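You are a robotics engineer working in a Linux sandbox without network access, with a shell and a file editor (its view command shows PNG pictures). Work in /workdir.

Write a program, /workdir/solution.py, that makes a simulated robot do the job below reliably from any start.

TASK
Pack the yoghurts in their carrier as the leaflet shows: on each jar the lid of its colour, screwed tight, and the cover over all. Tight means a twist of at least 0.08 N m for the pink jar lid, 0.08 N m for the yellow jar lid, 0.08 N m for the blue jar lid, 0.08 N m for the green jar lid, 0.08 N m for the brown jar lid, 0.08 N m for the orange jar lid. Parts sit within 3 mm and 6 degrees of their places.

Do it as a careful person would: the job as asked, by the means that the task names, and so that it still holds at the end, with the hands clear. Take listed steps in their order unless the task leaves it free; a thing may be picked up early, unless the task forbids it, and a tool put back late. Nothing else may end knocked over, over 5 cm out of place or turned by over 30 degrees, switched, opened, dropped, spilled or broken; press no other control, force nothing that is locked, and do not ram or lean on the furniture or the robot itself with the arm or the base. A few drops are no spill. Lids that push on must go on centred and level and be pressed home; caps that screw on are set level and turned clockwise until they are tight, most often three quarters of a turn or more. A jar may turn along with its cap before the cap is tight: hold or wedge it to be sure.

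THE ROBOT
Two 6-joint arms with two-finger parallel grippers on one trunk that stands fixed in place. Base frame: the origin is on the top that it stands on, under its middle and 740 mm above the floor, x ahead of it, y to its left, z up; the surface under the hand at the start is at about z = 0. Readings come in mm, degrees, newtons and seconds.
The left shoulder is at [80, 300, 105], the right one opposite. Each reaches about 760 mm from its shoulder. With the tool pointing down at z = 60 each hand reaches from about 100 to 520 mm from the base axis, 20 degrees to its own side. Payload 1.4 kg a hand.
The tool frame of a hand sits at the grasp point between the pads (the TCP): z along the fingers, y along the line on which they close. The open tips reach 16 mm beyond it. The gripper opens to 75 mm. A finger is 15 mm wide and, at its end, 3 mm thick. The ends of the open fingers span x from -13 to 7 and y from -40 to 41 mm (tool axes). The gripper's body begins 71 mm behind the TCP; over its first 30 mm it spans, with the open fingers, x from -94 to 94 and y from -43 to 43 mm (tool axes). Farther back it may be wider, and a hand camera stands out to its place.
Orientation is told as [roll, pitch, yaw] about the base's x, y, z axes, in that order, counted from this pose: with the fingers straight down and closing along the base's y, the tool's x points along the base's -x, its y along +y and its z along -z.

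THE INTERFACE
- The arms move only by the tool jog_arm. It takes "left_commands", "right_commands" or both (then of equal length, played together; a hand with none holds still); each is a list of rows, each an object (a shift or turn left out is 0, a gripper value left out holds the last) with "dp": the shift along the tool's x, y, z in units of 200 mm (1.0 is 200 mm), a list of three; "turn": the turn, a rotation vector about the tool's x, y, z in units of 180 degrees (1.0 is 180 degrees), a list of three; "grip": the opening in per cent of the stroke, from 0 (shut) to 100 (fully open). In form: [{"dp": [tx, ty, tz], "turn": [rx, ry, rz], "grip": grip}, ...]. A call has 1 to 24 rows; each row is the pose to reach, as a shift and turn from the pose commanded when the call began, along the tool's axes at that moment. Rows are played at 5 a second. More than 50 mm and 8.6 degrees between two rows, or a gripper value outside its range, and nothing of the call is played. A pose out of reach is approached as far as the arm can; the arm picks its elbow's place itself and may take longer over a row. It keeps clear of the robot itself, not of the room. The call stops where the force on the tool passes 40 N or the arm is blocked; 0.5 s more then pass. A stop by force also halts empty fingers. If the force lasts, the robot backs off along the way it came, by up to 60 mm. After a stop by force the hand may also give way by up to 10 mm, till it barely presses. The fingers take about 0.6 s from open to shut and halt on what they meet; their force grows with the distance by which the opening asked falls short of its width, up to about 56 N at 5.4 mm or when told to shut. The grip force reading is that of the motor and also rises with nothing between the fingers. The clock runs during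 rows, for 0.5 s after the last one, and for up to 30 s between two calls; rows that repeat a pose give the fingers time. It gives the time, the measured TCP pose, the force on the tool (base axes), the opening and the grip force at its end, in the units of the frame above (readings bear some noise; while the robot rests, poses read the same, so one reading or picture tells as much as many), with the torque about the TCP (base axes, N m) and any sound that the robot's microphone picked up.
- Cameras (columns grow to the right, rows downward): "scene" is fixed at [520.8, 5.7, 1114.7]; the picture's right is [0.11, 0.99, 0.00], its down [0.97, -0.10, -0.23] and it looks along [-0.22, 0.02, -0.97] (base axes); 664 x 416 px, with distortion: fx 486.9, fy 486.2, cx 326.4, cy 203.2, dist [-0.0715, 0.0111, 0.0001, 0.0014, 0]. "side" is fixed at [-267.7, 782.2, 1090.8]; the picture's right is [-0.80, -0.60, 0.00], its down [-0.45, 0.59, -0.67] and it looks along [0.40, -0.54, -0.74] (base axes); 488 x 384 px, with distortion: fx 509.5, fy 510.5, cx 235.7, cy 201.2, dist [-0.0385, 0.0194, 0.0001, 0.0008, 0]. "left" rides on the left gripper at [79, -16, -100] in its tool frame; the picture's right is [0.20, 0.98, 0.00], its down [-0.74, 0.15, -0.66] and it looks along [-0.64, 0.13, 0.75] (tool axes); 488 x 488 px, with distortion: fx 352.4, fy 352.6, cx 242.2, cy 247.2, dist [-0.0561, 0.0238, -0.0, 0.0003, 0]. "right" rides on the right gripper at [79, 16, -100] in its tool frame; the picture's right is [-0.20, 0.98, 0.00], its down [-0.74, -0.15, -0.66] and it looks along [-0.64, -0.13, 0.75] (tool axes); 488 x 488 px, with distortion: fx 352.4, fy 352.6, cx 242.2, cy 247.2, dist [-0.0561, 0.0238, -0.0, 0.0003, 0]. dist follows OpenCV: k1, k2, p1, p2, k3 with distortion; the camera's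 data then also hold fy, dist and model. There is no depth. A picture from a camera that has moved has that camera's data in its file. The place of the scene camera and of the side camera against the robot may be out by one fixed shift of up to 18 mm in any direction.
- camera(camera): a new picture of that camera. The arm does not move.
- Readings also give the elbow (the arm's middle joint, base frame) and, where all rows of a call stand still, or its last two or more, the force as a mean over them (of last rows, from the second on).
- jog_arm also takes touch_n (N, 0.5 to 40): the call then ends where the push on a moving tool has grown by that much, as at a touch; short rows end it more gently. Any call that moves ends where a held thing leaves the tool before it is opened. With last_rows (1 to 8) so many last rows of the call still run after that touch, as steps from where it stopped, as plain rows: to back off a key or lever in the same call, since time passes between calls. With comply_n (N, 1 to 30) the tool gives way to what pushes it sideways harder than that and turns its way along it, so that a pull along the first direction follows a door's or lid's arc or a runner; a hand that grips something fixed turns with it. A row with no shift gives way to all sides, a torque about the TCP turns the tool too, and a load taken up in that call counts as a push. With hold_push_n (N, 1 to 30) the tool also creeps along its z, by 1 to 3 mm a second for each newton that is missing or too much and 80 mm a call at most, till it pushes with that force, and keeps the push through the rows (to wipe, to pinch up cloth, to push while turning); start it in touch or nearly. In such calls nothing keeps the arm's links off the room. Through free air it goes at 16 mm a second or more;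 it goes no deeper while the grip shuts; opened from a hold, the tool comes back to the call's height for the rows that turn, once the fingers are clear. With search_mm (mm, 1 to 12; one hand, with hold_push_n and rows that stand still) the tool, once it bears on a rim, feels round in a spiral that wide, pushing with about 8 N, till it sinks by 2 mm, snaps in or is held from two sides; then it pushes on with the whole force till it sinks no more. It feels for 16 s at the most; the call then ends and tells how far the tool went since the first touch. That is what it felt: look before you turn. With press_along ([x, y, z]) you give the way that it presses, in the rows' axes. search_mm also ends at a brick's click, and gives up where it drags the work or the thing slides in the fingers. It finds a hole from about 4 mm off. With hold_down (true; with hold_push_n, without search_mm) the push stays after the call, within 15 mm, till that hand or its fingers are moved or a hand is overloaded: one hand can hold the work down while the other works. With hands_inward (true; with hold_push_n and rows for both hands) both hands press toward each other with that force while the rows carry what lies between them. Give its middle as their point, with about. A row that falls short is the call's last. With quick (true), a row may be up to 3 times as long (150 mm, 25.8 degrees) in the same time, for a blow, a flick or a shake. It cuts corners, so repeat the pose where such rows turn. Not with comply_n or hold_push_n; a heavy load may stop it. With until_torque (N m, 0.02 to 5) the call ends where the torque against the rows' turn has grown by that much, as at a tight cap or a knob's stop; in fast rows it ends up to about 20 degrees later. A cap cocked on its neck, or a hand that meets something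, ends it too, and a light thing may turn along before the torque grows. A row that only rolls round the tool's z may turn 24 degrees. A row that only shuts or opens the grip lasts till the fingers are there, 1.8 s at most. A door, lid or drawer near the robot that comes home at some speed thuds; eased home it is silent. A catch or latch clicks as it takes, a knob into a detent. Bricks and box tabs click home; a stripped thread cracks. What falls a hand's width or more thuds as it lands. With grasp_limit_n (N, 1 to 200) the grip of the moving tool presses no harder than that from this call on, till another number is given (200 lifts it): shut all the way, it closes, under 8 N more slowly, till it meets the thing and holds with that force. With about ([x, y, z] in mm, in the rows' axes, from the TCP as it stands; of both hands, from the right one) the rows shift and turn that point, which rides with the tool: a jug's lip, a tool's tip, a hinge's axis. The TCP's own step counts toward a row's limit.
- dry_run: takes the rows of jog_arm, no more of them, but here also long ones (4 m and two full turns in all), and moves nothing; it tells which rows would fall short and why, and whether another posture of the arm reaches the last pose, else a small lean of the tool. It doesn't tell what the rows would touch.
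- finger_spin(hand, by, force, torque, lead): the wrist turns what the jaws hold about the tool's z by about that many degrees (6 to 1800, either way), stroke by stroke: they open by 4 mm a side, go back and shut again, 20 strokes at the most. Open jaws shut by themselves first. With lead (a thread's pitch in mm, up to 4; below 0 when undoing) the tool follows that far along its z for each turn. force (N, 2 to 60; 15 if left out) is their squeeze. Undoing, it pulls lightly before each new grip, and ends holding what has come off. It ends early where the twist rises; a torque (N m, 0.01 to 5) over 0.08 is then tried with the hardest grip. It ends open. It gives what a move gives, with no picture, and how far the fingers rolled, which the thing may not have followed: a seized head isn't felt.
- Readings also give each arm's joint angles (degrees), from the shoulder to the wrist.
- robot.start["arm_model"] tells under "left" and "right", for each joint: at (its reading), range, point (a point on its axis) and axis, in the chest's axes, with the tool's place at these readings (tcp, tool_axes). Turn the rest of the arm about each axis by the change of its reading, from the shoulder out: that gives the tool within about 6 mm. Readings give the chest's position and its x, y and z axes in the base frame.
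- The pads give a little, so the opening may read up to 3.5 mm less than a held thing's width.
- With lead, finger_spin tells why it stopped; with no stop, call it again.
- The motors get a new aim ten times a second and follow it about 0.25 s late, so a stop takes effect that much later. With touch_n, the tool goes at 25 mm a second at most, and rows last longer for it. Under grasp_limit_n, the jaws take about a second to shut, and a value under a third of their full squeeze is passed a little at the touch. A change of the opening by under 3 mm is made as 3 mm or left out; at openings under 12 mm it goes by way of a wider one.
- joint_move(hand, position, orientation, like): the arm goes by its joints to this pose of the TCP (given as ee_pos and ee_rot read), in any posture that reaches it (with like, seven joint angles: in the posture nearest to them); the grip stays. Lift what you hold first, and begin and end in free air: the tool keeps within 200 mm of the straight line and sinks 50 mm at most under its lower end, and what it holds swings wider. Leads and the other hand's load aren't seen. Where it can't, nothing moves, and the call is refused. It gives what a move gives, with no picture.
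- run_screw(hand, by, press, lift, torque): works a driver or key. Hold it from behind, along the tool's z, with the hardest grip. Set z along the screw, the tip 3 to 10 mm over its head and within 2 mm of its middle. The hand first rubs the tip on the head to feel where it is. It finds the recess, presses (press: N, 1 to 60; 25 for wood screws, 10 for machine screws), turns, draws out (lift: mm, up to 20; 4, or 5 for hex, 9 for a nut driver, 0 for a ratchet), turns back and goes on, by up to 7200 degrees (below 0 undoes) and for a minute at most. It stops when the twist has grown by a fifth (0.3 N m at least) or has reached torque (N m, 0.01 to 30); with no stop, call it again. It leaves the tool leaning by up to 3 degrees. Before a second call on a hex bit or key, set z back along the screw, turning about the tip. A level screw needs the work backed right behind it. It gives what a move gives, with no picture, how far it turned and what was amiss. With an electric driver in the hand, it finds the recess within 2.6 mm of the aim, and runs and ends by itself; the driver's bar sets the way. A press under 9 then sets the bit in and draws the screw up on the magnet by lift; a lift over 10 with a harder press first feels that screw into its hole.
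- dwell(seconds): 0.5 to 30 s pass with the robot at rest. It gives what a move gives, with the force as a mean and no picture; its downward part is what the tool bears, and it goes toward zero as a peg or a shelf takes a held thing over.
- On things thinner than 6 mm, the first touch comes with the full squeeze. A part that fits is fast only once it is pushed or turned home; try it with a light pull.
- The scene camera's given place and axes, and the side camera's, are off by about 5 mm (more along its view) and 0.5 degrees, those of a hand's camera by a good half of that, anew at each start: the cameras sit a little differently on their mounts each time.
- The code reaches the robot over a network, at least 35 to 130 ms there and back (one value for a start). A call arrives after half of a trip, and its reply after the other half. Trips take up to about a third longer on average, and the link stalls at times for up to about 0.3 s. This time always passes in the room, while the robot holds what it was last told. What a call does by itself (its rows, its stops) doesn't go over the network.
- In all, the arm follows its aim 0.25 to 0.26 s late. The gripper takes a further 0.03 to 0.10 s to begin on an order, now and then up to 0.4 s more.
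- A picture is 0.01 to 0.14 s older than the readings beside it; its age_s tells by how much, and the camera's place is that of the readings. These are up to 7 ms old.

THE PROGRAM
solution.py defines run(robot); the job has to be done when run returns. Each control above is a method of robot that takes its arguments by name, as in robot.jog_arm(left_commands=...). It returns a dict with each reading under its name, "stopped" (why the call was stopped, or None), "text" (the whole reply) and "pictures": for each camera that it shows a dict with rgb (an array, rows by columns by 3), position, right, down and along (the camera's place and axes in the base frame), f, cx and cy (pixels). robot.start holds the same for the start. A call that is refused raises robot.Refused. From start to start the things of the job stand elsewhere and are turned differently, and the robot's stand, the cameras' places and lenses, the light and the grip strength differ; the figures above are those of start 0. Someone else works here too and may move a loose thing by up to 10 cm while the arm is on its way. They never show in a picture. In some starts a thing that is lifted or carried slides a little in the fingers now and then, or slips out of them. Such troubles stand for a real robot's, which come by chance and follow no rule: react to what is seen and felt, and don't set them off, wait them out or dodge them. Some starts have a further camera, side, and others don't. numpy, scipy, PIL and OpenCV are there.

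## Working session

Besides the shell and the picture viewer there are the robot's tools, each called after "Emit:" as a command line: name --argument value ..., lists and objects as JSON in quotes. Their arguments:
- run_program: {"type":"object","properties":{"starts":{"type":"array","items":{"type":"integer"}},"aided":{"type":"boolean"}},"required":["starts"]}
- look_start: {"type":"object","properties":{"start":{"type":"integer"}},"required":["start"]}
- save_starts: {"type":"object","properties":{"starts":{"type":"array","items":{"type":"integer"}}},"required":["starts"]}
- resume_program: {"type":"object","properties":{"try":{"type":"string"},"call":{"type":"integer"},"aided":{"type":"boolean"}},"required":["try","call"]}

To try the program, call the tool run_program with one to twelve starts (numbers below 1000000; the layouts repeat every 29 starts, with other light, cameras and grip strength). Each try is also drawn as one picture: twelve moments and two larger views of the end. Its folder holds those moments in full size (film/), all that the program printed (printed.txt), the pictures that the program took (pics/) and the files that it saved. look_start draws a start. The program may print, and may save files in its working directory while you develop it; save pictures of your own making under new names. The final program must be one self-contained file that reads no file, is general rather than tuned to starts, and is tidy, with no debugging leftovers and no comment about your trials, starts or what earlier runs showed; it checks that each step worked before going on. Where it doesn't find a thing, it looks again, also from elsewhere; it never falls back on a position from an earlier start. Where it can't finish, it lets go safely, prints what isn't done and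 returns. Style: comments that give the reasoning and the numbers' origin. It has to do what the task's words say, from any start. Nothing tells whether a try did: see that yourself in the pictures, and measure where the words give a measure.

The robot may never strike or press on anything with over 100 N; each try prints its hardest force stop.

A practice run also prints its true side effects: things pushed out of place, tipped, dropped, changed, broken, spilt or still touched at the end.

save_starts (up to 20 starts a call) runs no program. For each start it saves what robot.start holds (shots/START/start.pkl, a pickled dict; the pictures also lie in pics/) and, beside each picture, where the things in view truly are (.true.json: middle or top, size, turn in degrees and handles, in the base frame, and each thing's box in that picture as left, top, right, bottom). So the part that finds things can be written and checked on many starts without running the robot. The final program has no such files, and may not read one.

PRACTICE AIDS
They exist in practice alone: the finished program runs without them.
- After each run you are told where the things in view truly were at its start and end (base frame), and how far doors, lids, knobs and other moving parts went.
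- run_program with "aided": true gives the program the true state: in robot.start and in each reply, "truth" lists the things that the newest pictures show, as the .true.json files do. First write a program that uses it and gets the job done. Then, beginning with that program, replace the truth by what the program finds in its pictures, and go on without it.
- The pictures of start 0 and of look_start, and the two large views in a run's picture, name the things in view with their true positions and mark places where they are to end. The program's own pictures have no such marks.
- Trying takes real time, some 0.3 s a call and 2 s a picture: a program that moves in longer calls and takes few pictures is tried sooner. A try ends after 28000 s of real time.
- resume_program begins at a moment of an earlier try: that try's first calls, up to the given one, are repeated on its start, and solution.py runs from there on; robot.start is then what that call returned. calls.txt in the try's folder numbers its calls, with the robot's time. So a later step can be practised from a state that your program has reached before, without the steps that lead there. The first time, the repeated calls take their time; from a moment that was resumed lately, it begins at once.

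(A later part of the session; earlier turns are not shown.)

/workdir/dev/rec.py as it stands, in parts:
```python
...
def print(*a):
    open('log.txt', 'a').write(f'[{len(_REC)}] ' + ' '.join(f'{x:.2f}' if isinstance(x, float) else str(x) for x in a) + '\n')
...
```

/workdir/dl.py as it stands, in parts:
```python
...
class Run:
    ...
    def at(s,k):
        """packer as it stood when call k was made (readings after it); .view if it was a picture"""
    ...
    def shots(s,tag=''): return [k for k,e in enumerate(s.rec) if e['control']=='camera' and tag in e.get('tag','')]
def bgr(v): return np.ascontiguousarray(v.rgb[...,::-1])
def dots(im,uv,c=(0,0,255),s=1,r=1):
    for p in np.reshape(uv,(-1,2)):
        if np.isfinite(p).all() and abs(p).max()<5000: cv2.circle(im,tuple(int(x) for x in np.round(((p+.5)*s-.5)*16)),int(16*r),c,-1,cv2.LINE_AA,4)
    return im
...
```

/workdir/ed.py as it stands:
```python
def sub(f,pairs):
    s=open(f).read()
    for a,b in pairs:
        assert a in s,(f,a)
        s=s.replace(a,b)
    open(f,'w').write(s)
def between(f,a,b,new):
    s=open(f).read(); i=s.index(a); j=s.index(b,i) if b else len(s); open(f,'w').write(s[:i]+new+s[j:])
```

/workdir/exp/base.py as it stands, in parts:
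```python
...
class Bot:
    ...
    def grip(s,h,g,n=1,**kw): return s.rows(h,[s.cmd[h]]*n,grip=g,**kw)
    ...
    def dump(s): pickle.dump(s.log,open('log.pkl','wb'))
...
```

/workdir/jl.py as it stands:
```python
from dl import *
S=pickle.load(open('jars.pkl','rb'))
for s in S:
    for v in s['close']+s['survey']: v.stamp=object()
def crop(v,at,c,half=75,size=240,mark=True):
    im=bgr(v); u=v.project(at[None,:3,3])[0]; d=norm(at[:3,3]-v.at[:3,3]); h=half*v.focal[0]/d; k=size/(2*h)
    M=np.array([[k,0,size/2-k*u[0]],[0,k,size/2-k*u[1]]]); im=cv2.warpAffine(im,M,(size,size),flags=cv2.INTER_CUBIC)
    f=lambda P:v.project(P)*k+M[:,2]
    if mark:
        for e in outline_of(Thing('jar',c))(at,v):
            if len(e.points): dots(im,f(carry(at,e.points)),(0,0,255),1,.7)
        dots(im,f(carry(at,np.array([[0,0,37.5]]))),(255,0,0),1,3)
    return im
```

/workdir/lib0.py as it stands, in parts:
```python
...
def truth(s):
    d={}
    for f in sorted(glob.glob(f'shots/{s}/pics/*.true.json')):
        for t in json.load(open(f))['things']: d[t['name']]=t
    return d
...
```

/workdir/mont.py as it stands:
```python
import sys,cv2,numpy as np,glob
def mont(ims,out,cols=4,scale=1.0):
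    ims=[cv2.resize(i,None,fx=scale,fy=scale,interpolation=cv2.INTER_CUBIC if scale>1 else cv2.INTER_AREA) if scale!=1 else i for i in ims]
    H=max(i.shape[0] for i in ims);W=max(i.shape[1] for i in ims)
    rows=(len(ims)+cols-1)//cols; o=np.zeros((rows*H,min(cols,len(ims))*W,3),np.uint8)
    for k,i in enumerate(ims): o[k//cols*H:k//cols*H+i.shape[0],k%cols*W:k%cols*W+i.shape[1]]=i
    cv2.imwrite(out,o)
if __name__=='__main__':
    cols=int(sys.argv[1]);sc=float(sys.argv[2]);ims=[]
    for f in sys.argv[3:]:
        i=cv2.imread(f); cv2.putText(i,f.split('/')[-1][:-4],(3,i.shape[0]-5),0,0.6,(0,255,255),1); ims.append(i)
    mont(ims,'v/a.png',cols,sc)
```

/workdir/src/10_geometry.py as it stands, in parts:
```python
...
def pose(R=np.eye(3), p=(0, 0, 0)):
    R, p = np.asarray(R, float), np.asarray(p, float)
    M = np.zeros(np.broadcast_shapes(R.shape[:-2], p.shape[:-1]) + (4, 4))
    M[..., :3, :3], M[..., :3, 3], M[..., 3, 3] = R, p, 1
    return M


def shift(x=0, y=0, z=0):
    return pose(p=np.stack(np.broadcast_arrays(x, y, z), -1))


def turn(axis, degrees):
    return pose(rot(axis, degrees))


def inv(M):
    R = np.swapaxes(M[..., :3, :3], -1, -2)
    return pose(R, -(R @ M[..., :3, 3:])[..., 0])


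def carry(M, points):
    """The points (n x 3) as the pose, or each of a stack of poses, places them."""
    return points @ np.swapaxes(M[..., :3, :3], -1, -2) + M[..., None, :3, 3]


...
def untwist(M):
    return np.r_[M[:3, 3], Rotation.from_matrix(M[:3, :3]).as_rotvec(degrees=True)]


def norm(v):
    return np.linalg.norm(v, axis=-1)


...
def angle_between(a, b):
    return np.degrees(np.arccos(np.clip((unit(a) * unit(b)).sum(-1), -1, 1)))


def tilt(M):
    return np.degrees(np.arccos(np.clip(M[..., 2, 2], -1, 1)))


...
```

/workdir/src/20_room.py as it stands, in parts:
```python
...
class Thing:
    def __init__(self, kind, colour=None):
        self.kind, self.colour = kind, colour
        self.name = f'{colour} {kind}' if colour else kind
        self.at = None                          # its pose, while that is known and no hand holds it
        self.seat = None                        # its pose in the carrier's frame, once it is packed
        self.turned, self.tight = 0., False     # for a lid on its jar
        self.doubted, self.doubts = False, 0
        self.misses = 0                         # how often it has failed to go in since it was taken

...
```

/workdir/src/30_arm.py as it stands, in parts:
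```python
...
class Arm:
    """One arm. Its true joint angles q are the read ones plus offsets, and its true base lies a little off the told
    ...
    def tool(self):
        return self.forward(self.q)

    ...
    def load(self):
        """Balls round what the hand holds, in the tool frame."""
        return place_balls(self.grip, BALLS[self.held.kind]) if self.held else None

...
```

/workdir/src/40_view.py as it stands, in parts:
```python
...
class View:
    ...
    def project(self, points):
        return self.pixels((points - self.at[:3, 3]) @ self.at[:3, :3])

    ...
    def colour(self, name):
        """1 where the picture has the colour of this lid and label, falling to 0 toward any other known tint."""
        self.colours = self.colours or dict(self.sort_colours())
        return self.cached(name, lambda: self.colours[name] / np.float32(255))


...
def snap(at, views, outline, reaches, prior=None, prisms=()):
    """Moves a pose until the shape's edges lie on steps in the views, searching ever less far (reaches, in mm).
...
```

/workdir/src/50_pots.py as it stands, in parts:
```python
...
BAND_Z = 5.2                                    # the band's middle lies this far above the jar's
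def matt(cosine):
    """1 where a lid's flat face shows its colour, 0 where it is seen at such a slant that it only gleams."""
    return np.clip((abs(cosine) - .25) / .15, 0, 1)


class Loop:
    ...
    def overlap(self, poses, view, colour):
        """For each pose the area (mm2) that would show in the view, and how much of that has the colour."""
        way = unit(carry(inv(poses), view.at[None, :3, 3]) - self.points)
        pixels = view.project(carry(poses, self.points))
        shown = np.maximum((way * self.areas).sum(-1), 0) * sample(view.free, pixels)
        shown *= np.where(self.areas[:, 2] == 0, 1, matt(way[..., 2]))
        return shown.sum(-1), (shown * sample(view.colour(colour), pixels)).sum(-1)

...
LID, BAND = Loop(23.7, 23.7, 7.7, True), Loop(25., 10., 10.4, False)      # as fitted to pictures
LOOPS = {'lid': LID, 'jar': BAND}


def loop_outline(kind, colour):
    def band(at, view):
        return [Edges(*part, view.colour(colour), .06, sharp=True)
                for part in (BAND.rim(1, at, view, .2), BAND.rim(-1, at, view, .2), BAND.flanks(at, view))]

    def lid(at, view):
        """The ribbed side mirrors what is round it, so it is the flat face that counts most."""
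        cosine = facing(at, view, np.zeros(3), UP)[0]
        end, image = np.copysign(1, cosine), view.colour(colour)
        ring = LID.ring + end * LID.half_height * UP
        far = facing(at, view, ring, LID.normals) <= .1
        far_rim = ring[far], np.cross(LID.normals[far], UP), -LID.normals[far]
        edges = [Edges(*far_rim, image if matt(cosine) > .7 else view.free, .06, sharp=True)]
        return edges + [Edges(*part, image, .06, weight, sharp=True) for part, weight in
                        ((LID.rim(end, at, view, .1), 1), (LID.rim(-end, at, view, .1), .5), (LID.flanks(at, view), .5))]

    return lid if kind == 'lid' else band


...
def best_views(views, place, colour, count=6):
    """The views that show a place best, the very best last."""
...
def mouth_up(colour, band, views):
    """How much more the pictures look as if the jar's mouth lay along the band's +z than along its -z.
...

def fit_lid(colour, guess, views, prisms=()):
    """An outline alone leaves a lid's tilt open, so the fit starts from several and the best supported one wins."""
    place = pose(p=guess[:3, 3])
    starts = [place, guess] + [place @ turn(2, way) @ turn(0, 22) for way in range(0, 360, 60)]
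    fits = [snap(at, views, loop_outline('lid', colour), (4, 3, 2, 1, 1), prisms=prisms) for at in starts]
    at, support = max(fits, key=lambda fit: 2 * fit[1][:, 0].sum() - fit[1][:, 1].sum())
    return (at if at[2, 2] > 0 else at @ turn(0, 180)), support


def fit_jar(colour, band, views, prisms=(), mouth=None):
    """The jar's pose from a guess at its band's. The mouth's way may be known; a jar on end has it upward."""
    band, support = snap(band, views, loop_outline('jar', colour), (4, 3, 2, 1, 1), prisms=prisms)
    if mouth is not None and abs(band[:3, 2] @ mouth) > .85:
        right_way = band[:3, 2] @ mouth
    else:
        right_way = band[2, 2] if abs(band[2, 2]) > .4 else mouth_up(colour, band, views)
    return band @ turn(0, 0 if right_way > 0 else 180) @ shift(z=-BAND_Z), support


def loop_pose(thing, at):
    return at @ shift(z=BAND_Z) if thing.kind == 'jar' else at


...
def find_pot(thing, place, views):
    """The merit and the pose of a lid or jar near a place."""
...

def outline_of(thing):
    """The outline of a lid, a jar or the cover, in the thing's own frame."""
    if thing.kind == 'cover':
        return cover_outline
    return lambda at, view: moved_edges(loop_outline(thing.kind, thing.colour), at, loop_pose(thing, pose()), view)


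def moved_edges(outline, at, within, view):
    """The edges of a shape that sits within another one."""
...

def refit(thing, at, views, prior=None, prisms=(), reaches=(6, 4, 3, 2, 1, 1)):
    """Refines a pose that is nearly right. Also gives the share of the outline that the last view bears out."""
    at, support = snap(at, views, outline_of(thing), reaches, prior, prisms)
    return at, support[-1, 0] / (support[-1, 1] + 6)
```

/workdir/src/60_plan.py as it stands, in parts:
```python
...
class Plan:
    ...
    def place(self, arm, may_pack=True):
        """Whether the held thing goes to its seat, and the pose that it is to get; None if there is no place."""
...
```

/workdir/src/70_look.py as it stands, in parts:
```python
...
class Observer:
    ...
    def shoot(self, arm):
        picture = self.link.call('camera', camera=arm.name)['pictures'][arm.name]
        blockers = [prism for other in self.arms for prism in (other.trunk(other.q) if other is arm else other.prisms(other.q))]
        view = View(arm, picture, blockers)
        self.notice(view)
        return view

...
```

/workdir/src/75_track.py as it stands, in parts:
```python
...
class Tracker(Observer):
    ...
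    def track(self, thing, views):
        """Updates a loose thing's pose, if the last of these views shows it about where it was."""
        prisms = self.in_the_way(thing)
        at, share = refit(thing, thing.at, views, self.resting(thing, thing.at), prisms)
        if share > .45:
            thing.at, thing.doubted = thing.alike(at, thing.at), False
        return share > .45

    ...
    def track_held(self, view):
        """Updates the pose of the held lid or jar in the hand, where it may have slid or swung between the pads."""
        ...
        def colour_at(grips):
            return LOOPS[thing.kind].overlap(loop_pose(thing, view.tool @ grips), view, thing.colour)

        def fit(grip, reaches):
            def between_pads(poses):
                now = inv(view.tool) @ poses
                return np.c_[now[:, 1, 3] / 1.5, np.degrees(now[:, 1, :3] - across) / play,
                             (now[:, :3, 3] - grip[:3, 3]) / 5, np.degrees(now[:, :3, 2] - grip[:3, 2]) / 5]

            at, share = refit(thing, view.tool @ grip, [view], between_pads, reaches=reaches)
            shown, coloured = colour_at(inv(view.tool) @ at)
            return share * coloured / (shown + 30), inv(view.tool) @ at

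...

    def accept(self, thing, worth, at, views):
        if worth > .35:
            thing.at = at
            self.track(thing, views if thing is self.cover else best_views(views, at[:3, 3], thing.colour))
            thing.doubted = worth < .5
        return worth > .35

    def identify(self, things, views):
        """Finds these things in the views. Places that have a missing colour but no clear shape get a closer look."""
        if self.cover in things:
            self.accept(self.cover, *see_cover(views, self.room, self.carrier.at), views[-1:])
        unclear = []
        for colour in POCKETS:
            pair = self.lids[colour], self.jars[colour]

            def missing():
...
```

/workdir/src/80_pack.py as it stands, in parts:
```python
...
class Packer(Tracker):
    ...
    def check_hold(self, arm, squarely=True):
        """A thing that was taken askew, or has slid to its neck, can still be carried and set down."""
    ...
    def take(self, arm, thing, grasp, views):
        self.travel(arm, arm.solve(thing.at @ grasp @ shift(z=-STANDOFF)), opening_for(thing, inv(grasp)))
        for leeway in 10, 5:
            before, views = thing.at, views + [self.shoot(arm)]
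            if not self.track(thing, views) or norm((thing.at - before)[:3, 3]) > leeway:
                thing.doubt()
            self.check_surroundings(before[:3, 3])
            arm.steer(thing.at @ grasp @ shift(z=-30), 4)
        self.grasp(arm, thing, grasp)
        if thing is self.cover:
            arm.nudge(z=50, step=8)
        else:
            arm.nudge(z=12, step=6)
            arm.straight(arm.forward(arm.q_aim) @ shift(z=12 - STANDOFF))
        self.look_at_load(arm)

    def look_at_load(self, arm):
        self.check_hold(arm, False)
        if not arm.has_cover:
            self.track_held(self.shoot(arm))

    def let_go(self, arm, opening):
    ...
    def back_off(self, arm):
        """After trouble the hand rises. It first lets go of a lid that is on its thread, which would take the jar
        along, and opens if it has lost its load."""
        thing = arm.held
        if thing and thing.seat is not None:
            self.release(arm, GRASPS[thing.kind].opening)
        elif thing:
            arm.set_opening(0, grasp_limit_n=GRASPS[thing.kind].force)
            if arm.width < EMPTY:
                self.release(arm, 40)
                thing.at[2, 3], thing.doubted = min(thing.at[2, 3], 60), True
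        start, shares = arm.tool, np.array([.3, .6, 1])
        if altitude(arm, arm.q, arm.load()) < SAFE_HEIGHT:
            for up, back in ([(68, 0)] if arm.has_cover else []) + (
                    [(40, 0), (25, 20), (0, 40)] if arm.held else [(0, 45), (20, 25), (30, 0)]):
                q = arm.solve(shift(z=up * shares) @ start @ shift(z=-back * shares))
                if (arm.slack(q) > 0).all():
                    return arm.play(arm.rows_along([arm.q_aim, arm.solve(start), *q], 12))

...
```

View /workdir/m209.png

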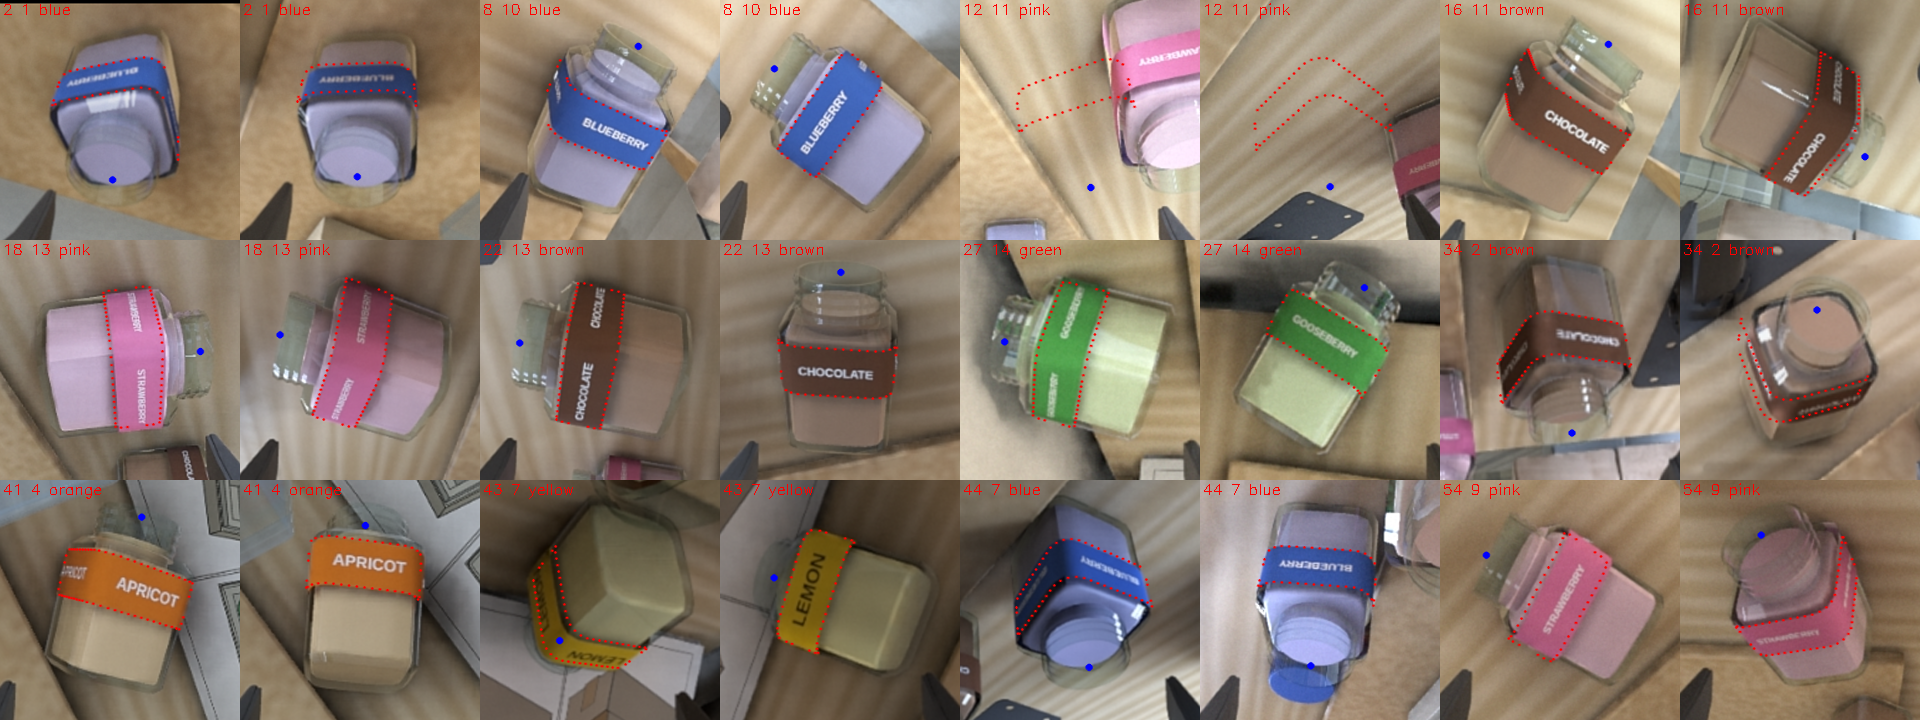

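```bash
cd /workdir && cat > mkheld.py <<'E'
from dl import *
S=[]
for d in sys.argv[2:]:
    R=Run('./'+d); n=d[5:]
    for k in R.shots():
        st=R.rec[k]['state']; h=R.rec[k]['kw']['camera']
        if not st['arms'][h]['held'] or st['arms'][h]['held']=='cover': continue
        p=R.at(k); v=p.view; a=v.arm; after=R.rec[min(k+1,len(R.rec)-1)]['state']['arms'][h]['grip']
        S.append(dict(n=n,k=k,kind=a.held.kind,c=a.held.colour,grip=a.grip,after=after,view=v,tag=R.rec[k]['tag'],width=a.width,T=p.truth.get(f'{a.held.colour} '+('yoghurt jar' if a.held.kind=='jar' else 'jar lid'))))
        v.stamp=None; a.link=None; a.held=None
pickle.dump(S,open(sys.argv[1],'wb')); print(len(S))
E
time python3 mkheld.py held13.pkl runs/013_start*
cat > a22.py <<'E'
from jl import *
H=pickle.load(open('held13.pkl','rb'))
for h in H: h['view'].stamp=object()
import collections
E=collections.defaultdict(list)
for s in S:
    t=Thing('jar',s['c']); at=s['at']
    if s['T']['tilt']>65: at=find_pot(t,at[:3,3],s['close'])[1]
    for v in s['close']:
        a,sh=refit(t,at,[v])
        if sh>.6: E[s['c']].append((mouth_up(s['c'],loop_pose(t,a),[v]),angle_between(v.at[:3,3]-a[:3,3],a[:3,2])))
for c in E: print(c,' '.join(f'{e:.2f}@{a:.0f}' for e,a in sorted(E[c])))
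E=collections.defaultdict(list)
for h in H:
    if h['kind']=='jar' and h['after'] is not None:
        v=h['view']; a=v.tool@h['after']; E[h['c']].append((mouth_up(h['c'],a@shift(z=BAND_Z),[v]),angle_between(v.at[:3,3]-a[:3,3],a[:3,2]),h['n'][9:]))
for c in E: print('held',c,' '.join(f'{e:.2f}@{a:.0f}({n})' for e,a,n in sorted(E[c])))
E
time python3 a22.py
```

```text
335
pink 0.02@42 0.02@48 0.03@22 0.04@36 0.04@37 0.04@42 0.04@25 0.04@59 0.05@40 0.05@37 0.05@43 0.06@37 0.07@50 0.08@47 0.09@93 0.10@49 0.10@83 0.11@78
yellow 0.02@112 0.03@37 0.03@108 0.03@131 0.06@71 0.06@101 0.06@61 0.06@33 0.07@37 0.07@112 0.08@49 0.10@60 0.11@49 0.11@59 0.12@61 0.12@47 0.13@49 0.13@54 0.13@61
blue 0.02@41 0.04@58 0.04@56 0.04@37 0.04@36 0.06@54 0.06@56 0.06@53 0.07@72 0.07@87 0.07@54 0.08@47 0.08@49 0.08@52 0.08@52 0.11@48
green 0.02@84 0.02@113 0.03@112 0.04@36 0.04@109 0.04@90 0.05@37 0.05@35 0.05@48 0.06@95 0.06@61 0.06@96 0.06@87 0.06@49 0.08@50 0.10@61 0.11@61 0.11@48 0.11@52
brown 0.00@20 0.02@39 0.04@49 0.05@37 0.05@36 0.06@50 0.06@68 0.06@59 0.06@54 0.07@53 0.08@103 0.08@63 0.08@47 0.08@78 0.10@59 0.10@88
orange -0.00@35 0.01@35 0.01@39 0.01@35 0.02@38 0.04@48 0.04@47 0.04@114 0.05@46 0.06@92 0.06@50 0.09@48 0.09@47 0.10@57 0.10@60 0.10@60 0.12@48 0.13@60 0.14@61
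held yellow 0.02@77(6) 0.04@37(6) 0.06@78(6) 0.06@78(6) 0.06@78(6) 0.06@77(6) 0.07@78(6) 0.08@48(12) 0.09@47(6) 0.09@36(6) 0.10@63(0) 0.10@63(0) 0.10@63(0) 0.13@63(0) 0.13@48(12) 0.14@48(12) 0.14@48(12) 0.14@48(12)
held blue 0.01@77(12) 0.04@33(6) 0.04@34(6) 0.05@64(0) 0.06@63(0) 0.07@63(0) 0.08@63(0) 0.08@64(0) 0.08@63(0) 0.08@63(0) 0.08@63(0) 0.08@63(0) 0.08@63(0) 0.08@63(0) 0.09@63(0) 0.09@77(12) 0.09@77(12) 0.10@77(12) 0.10@75(6) 0.10@75(6) 0.10@63(12) 0.11@63(12) 0.11@76(6) 0.11@76(6) 0.11@76(6) 0.11@63(12) 0.11@63(12) 0.11@76(6) 0.11@77(12) 0.12@63(12) 0.12@63(12)
held green -0.06@90(12) -0.06@90(12) -0.06@90(12) -0.05@91(12) -0.05@90(12) -0.05@90(12) -0.04@103(12) -0.00@91(12) 0.01@90(12) 0.01@77(0) 0.02@35(12) 0.02@36(6) 0.02@35(12) 0.02@35(12) 0.02@35(12) 0.03@77(0) 0.03@77(0) 0.03@35(0) 0.03@77(0) 0.03@77(0) 0.04@36(6) 0.04@35(0) 0.04@35(0) 0.04@35(6) 0.04@36(6) 0.04@79(12) 0.04@79(12) 0.05@103(12) 0.05@77(0) 0.06@48(12) 0.06@48(12) 0.06@48(12) 0.06@48(12) 0.06@77(0) 0.06@77(0) 0.07@77(0) 0.07@35(12) 0.07@77(0) 0.07@48(12) 0.07@35(0) 0.08@50(6) 0.08@48(6) 0.08@48(6) 0.08@48(6) 0.08@50(6) 0.08@48(6) 0.08@50(6) 0.09@48(12) 0.09@48(6) 0.09@47(6) 0.10@50(6) 0.11@49(6) 0.11@46(6)
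held brown 0.02@71(6) 0.03@71(6) 0.04@71(6) 0.04@71(6) 0.04@71(6) 0.04@45(6) 0.04@45(6) 0.05@45(6) 0.05@45(6) 0.06@45(6) 0.06@45(6) 0.06@45(6) 0.08@49(0) 0.09@49(0) 0.09@49(0) 0.10@49(0) 0.12@48(6) 0.12@71(6) 0.13@72(6) 0.14@71(6)
held orange -0.02@76(12) -0.02@76(12) -0.01@76(12) -0.00@36(6) -0.00@36(6) 0.00@35(0) 0.00@35(6) 0.00@35(6) 0.01@76(12) 0.01@73(6) 0.01@32(6) 0.01@32(6) 0.01@36(6) 0.01@77(6) 0.02@73(6) 0.02@31(6) 0.02@36(6) 0.02@73(6) 0.02@35(6) 0.02@35(6) 0.04@73(6) 0.04@35(0) 0.04@35(0) 0.05@35(0) 0.06@75(12) 0.10@77(6) 0.12@74(6)
held pink 0.04@48(12) 0.06@49(12) 0.07@49(6) 0.07@49(6) 0.07@49(12) 0.07@49(12) 0.07@49(6) 0.07@49(6) 0.08@49(6)
real	0m26.189s
user	0m11.468s
sys	0m1.923s

real	1m25.363s
user	0m41.262s
sys	0m1.386s
```

```bash
cd /workdir && python3 - <<'E'
from ed import *
between('src/50_pots.py','def fit_jar','def loop_pose','''def fit_jar(colour, band, views):
    """The jar's pose from a guess at its band's, with the mouth taken to be the higher end."""
    band, support = snap(band, views, loop_outline('jar', colour), (4, 3, 2, 1, 1))
    at = band @ shift(z=-BAND_Z)
    return (at if at[2, 2] > 0 else upended(at)), support


def upended(at):
    """The other pose of a jar that has its band in the same place."""
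    return at @ shift(z=2 * BAND_Z) @ turn(0, 180)


''')
sub('src/50_pots.py',[("def fit_lid(colour, guess, views, prisms=()):","def fit_lid(colour, guess, views):"),("(4, 3, 2, 1, 1), prisms=prisms) for at in starts]","(4, 3, 2, 1, 1)) for at in starts]")])
between('src/75_track.py','    def accept','    def identify','''    def weigh_mouth(self, jar, at, views):
        """The pose with the mouth at the end that all looks so far speak for. A good look is worth about 0.06."""
        jar.evidence = min(jar.evidence + mouth_up(jar.colour, loop_pose(jar, at), views) * min(len(views), 2), .3)
        at, jar.evidence = at if jar.evidence >= 0 else upended(at), abs(jar.evidence)
        return at

    def accept(self, thing, worth, at, views):
        if worth <= .35:
            return False
        if thing is not self.cover:
            views = best_views(views, at[:3, 3], thing.colour)
        if thing.kind == 'jar':
            along = 0 if thing.at is None else thing.at[:3, 2] @ at[:3, 2]
            if abs(along) < .85:
                thing.evidence = .1 * (tilt(at) < 65)
            at = self.weigh_mouth(thing, upended(at) if along <= -.85 else at, views)
        thing.at = at
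        self.track(thing, views)
        thing.doubted = worth < .5
        return True

''')
sub('src/20_room.py',[("        self.misses = 0 ","        self.evidence = 0.                      # how sure it is that a jar's mouth is at its +z end\n        self.misses = 0 ")])
sub('src/80_pack.py',[("""        self.look_at_load(arm)

    def look_at_load(self, arm):
        self.check_hold(arm, False)
        if not arm.has_cover:
            self.track_held(self.shoot(arm))
""","""        view = self.look_at_load(arm)
        if view and thing.kind == 'jar':
            arm.grip = inv(view.tool) @ self.weigh_mouth(thing, view.tool @ arm.grip, [view])

    def look_at_load(self, arm):
        \"\"\"Gives the view, if it shows the held lid or jar well.\"\"\"
        self.check_hold(arm, False)
        view = None if arm.has_cover else self.shoot(arm)
        return view if view and self.track_held(view) else None
"""),("thing.at[2, 3], thing.doubted = min(thing.at[2, 3], 60), True","thing.at[2, 3], thing.doubted, thing.evidence = min(thing.at[2, 3], 60), True, 0.")])
E
cat > hl.py <<'E'
from dl import *
def load(f):
    H=pickle.load(open(f,'rb'))
    for h in H: h['view'].stamp=object()
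    return H
def hcrop(h,grip=None,half=50,size=240,img=None):
    v=h['view']; at=v.tool@(h['after'] if h['after'] is not None else h['grip']); im=bgr(v) if img is None else cv2.cvtColor((255*np.clip(img,0,1)).astype(np.uint8),cv2.COLOR_GRAY2BGR)
    u=v.project(at[None,:3,3])[0]; d=norm(at[:3,3]-v.at[:3,3]); hh=half*v.focal[0]/d; k=size/(2*hh)
    M=np.array([[k,0,size/2-k*u[0]],[0,k,size/2-k*u[1]]]); im=cv2.warpAffine(im,M,(size,size),flags=cv2.INTER_CUBIC)
    if grip is not None:
        at=v.tool@grip
        for e in outline_of(Thing(h['kind'],h['c']))(at,v):
            if len(e.points): dots(im,v.project(carry(at,e.points))*k+M[:,2],(0,0,255),1,.8)
    return im
E
cat > a23.py <<'E'
from hl import *
H=load('held13.pkl'); ims=[]; seen=collections.Counter()
for h in H:
    key=h['n'],h['c'],h['tag'].split('/')[-1]
    if h['kind']=='lid' and h['c'] in('brown','orange','yellow') and seen[key[:2]]<9:
        seen[key[:2]]+=1
        if seen[key[:2]]%4==1:
            a=hcrop(h,h['after']); cv2.putText(a,f"{h['n'][9:]} {h['k']} {h['c']}",(2,14),0,.5,(0,0,255),1); ims+=[a,hcrop(h,None,img=h['view'].colour(h['c']))]
mont(ims,'m210.png',8)
E
python3 a23.py
```

```text
(no output)
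```

View /workdir/m210.png

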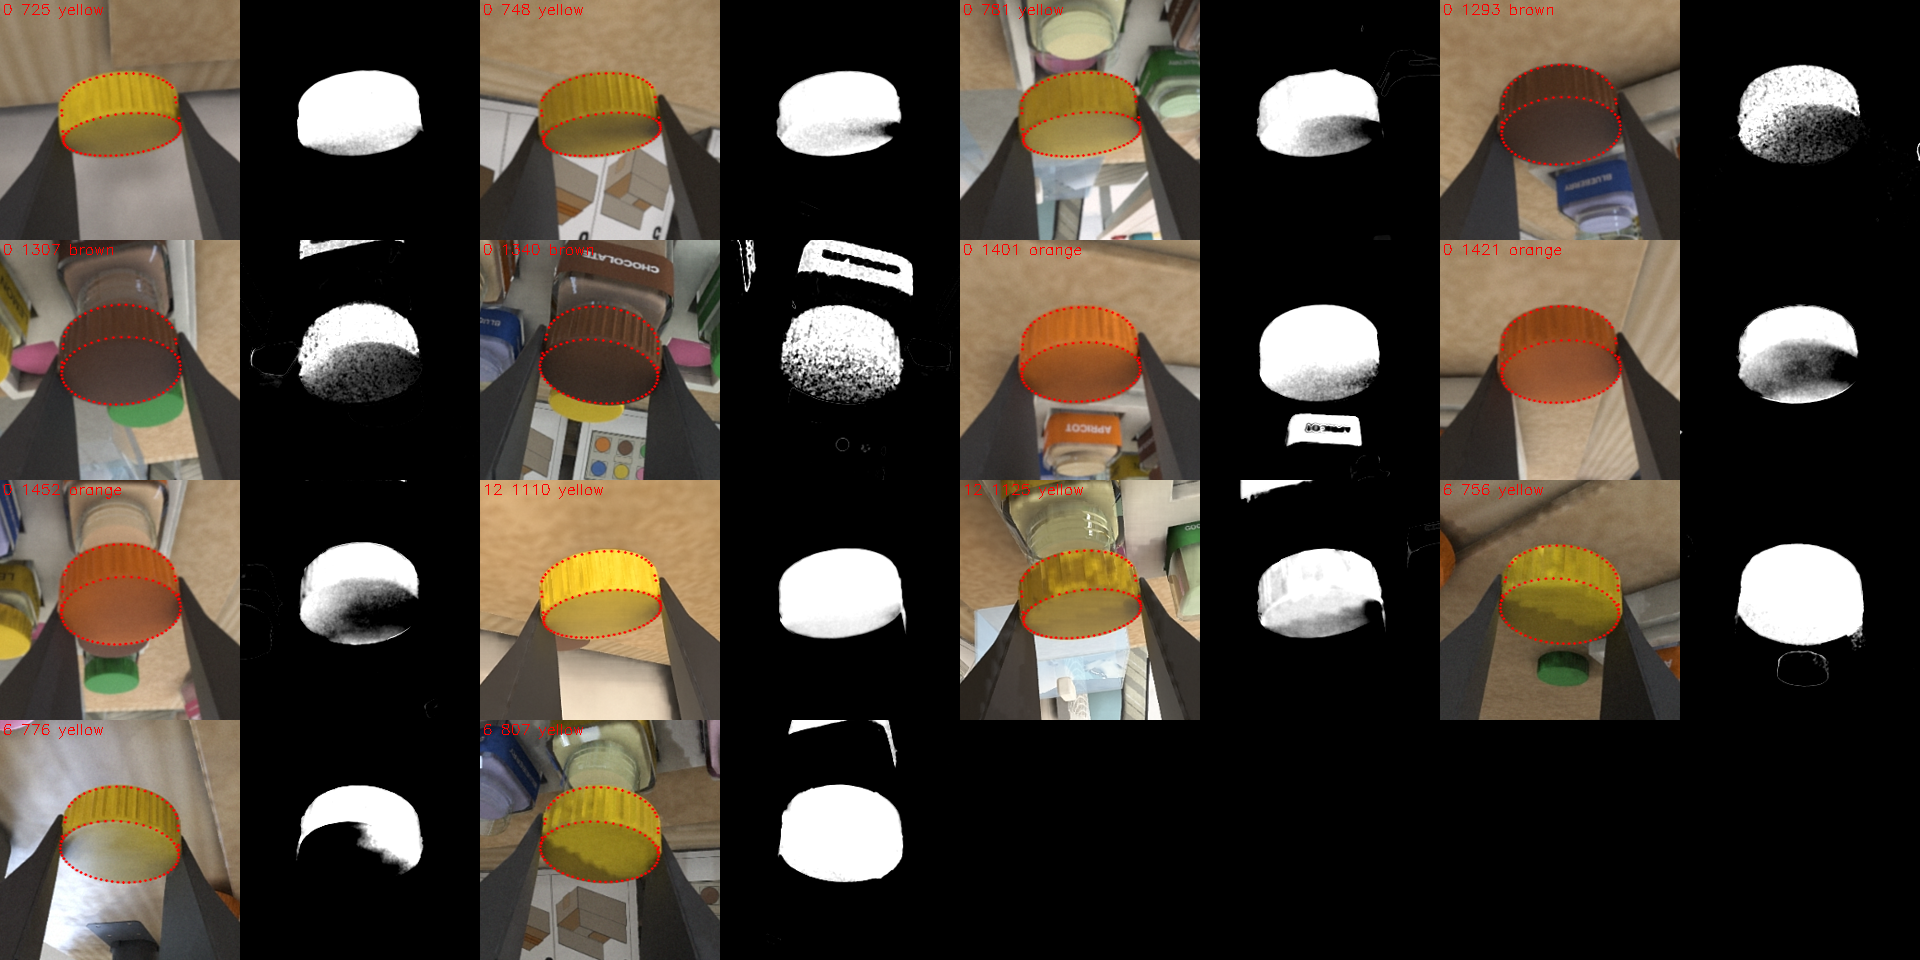

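```bash
cd /workdir && python3 - <<'E'
from ed import *
sub('src/50_pots.py',[("LOOPS = {'lid': LID, 'jar': BAND}\n","LOOPS = {'lid': LID, 'jar': BAND}\nSIDES = {'lid': Loop(23.7, 23.7, 7.7, False), 'jar': BAND}                 # a held lid's face only gleams\n"),
("def loop_outline(kind, colour):","def loop_outline(kind, colour, held=False):"),
("image if matt(cosine) > .7 else view.free","image if matt(cosine) > .7 and not held else view.free"),
("def outline_of(thing):","def outline_of(thing, held=False):"),
("    return lambda at, view: moved_edges(loop_outline(thing.kind, thing.colour), at, loop_pose(thing, pose()), view)",
 "    outline = loop_outline(thing.kind, thing.colour, held)\n    return lambda at, view: moved_edges(outline, at, loop_pose(thing, pose()), view)"),
("reaches=(6, 4, 3, 2, 1, 1)):","reaches=(6, 4, 3, 2, 1, 1), held=False):"),("outline_of(thing), reaches, prior","outline_of(thing, held), reaches, prior")])
sub('src/75_track.py',[("return LOOPS[thing.kind].overlap(loop_pose(thing, view.tool @ grips)","return SIDES[thing.kind].overlap(loop_pose(thing, view.tool @ grips)"),("between_pads, reaches=reaches)","between_pads, reaches=reaches, held=True)")])
E
cat > a24.py <<'E'
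from hl import *
H=load('held13.pkl'); kind=sys.argv[1]; step=int(sys.argv[2])
Arm.holds_squarely=True
class P(Tracker):
    def __init__(s): pass
p=P(); rng=np.random.default_rng(0); out=collections.defaultdict(list); ims=[]
for h in [h for h in H if h['kind']==kind and h['after'] is not None and 'turn' not in h['tag']][::step]:
    v=h['view']; a=v.arm; a.held=Thing(kind,h['c']); a.grip=h['after']; p.track_held(v); ref=a.grip; w0=p.worth
    d0=untwist(inv(h['after'])@ref); errs=[]
    for sl in (rng.normal(0,[3,3,5]),rng.normal(0,[7,7,12])):
        a.grip=shift(sl[0],0,sl[1])@pose(p=ref[:3,3])@turn(1,sl[2])@pose(ref[:3,:3]); ok=p.track_held(v)
        e=norm((a.grip-ref)[:3,3]),angle_between(a.grip[:3,2],ref[:3,2]); errs.append(e)
        if e[0]>2 or e[1]>4:
            im=hcrop(h,a.grip); cv2.putText(im,f"{h['n'][9:]} {h['k']} {p.worth:.2f} {e[0]:.0f} {e[1]:.0f}",(2,14),0,.5,(0,0,255),1); im2=hcrop(h,ref); cv2.putText(im2,f"ref {w0:.2f}",(2,14),0,.5,(0,0,255),1); ims+=[im,im2]
    out[h['c']].append((w0,norm(d0[:3]),*errs[0],*errs[1]))
for c,o in out.items():
    o=np.array(o); print(c,len(o),'worth',np.percentile(o[:,0],[0,20,50]),'d0',o[:,1].max().round(1),'bad',((o[:,2]>2)|(o[:,3]>4)).sum(),((o[:,4]>2)|(o[:,5]>4)).sum(),'med',np.median(o[:,2:],0))
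if ims: mont(ims[:32],sys.argv[3],8)
E
(time python3 a24.py jar 4 m212.png > o2.txt 2>&1 &) ; time python3 a24.py lid 2 m211.png; sleep 15; cat o2.txt
```

```text
pink 21 worth [0.03 0.72 0.77] d0 8.5 bad 2 11 med [0.91 0.37 2.23 1.36]
yellow 26 worth [0.69 0.74 0.77] d0 7.6 bad 3 9 med [0.79 0.35 1.16 0.37]
blue 19 worth [0.03 0.73 0.75] d0 5.1 bad 5 11 med [0.77 0.23 2.17 0.69]
green 8 worth [0.73 0.77 0.8 ] d0 13.0 bad 0 3 med [0.38 0.11 1.27 0.94]
brown 6 worth [0.67 0.7  0.71] d0 4.9 bad 0 2 med [0.38 0.14 0.9  0.66]
orange 9 worth [0.67 0.69 0.74] d0 3.5 bad 0 1 med [0.66 0.22 0.59 0.33]
yellow 4 worth [0.8 0.8 0.8] d0 3.3 bad 0 0 med [0.49 0.48 0.41 0.26]
blue 8 worth [0.78 0.8  0.8 ] d0 3.1 bad 2 1 med [0.9  0.92 0.66 0.89]
green 14 worth [0.73 0.76 0.79] d0 3.5 bad 0 3 med [0.52 0.3  0.75 0.72]
brown 5 worth [0.72 0.73 0.76] d0 2.3 bad 0 0 med [0.45 0.3  0.85 0.68]
orange 7 worth [0.7  0.72 0.74] d0 2.0 bad 0 3 med [0.95 0.34 1.99 0.93]
pink 2 worth [0.81 0.81 0.82] d0 2.1 bad 0 1 med [0.16 0.21 1.14 3.56]
real	1m1.904s
user	0m26.811s
sys	0m0.666s

real	2m38.400s
user	1m23.061s
sys	0m1.032s
```

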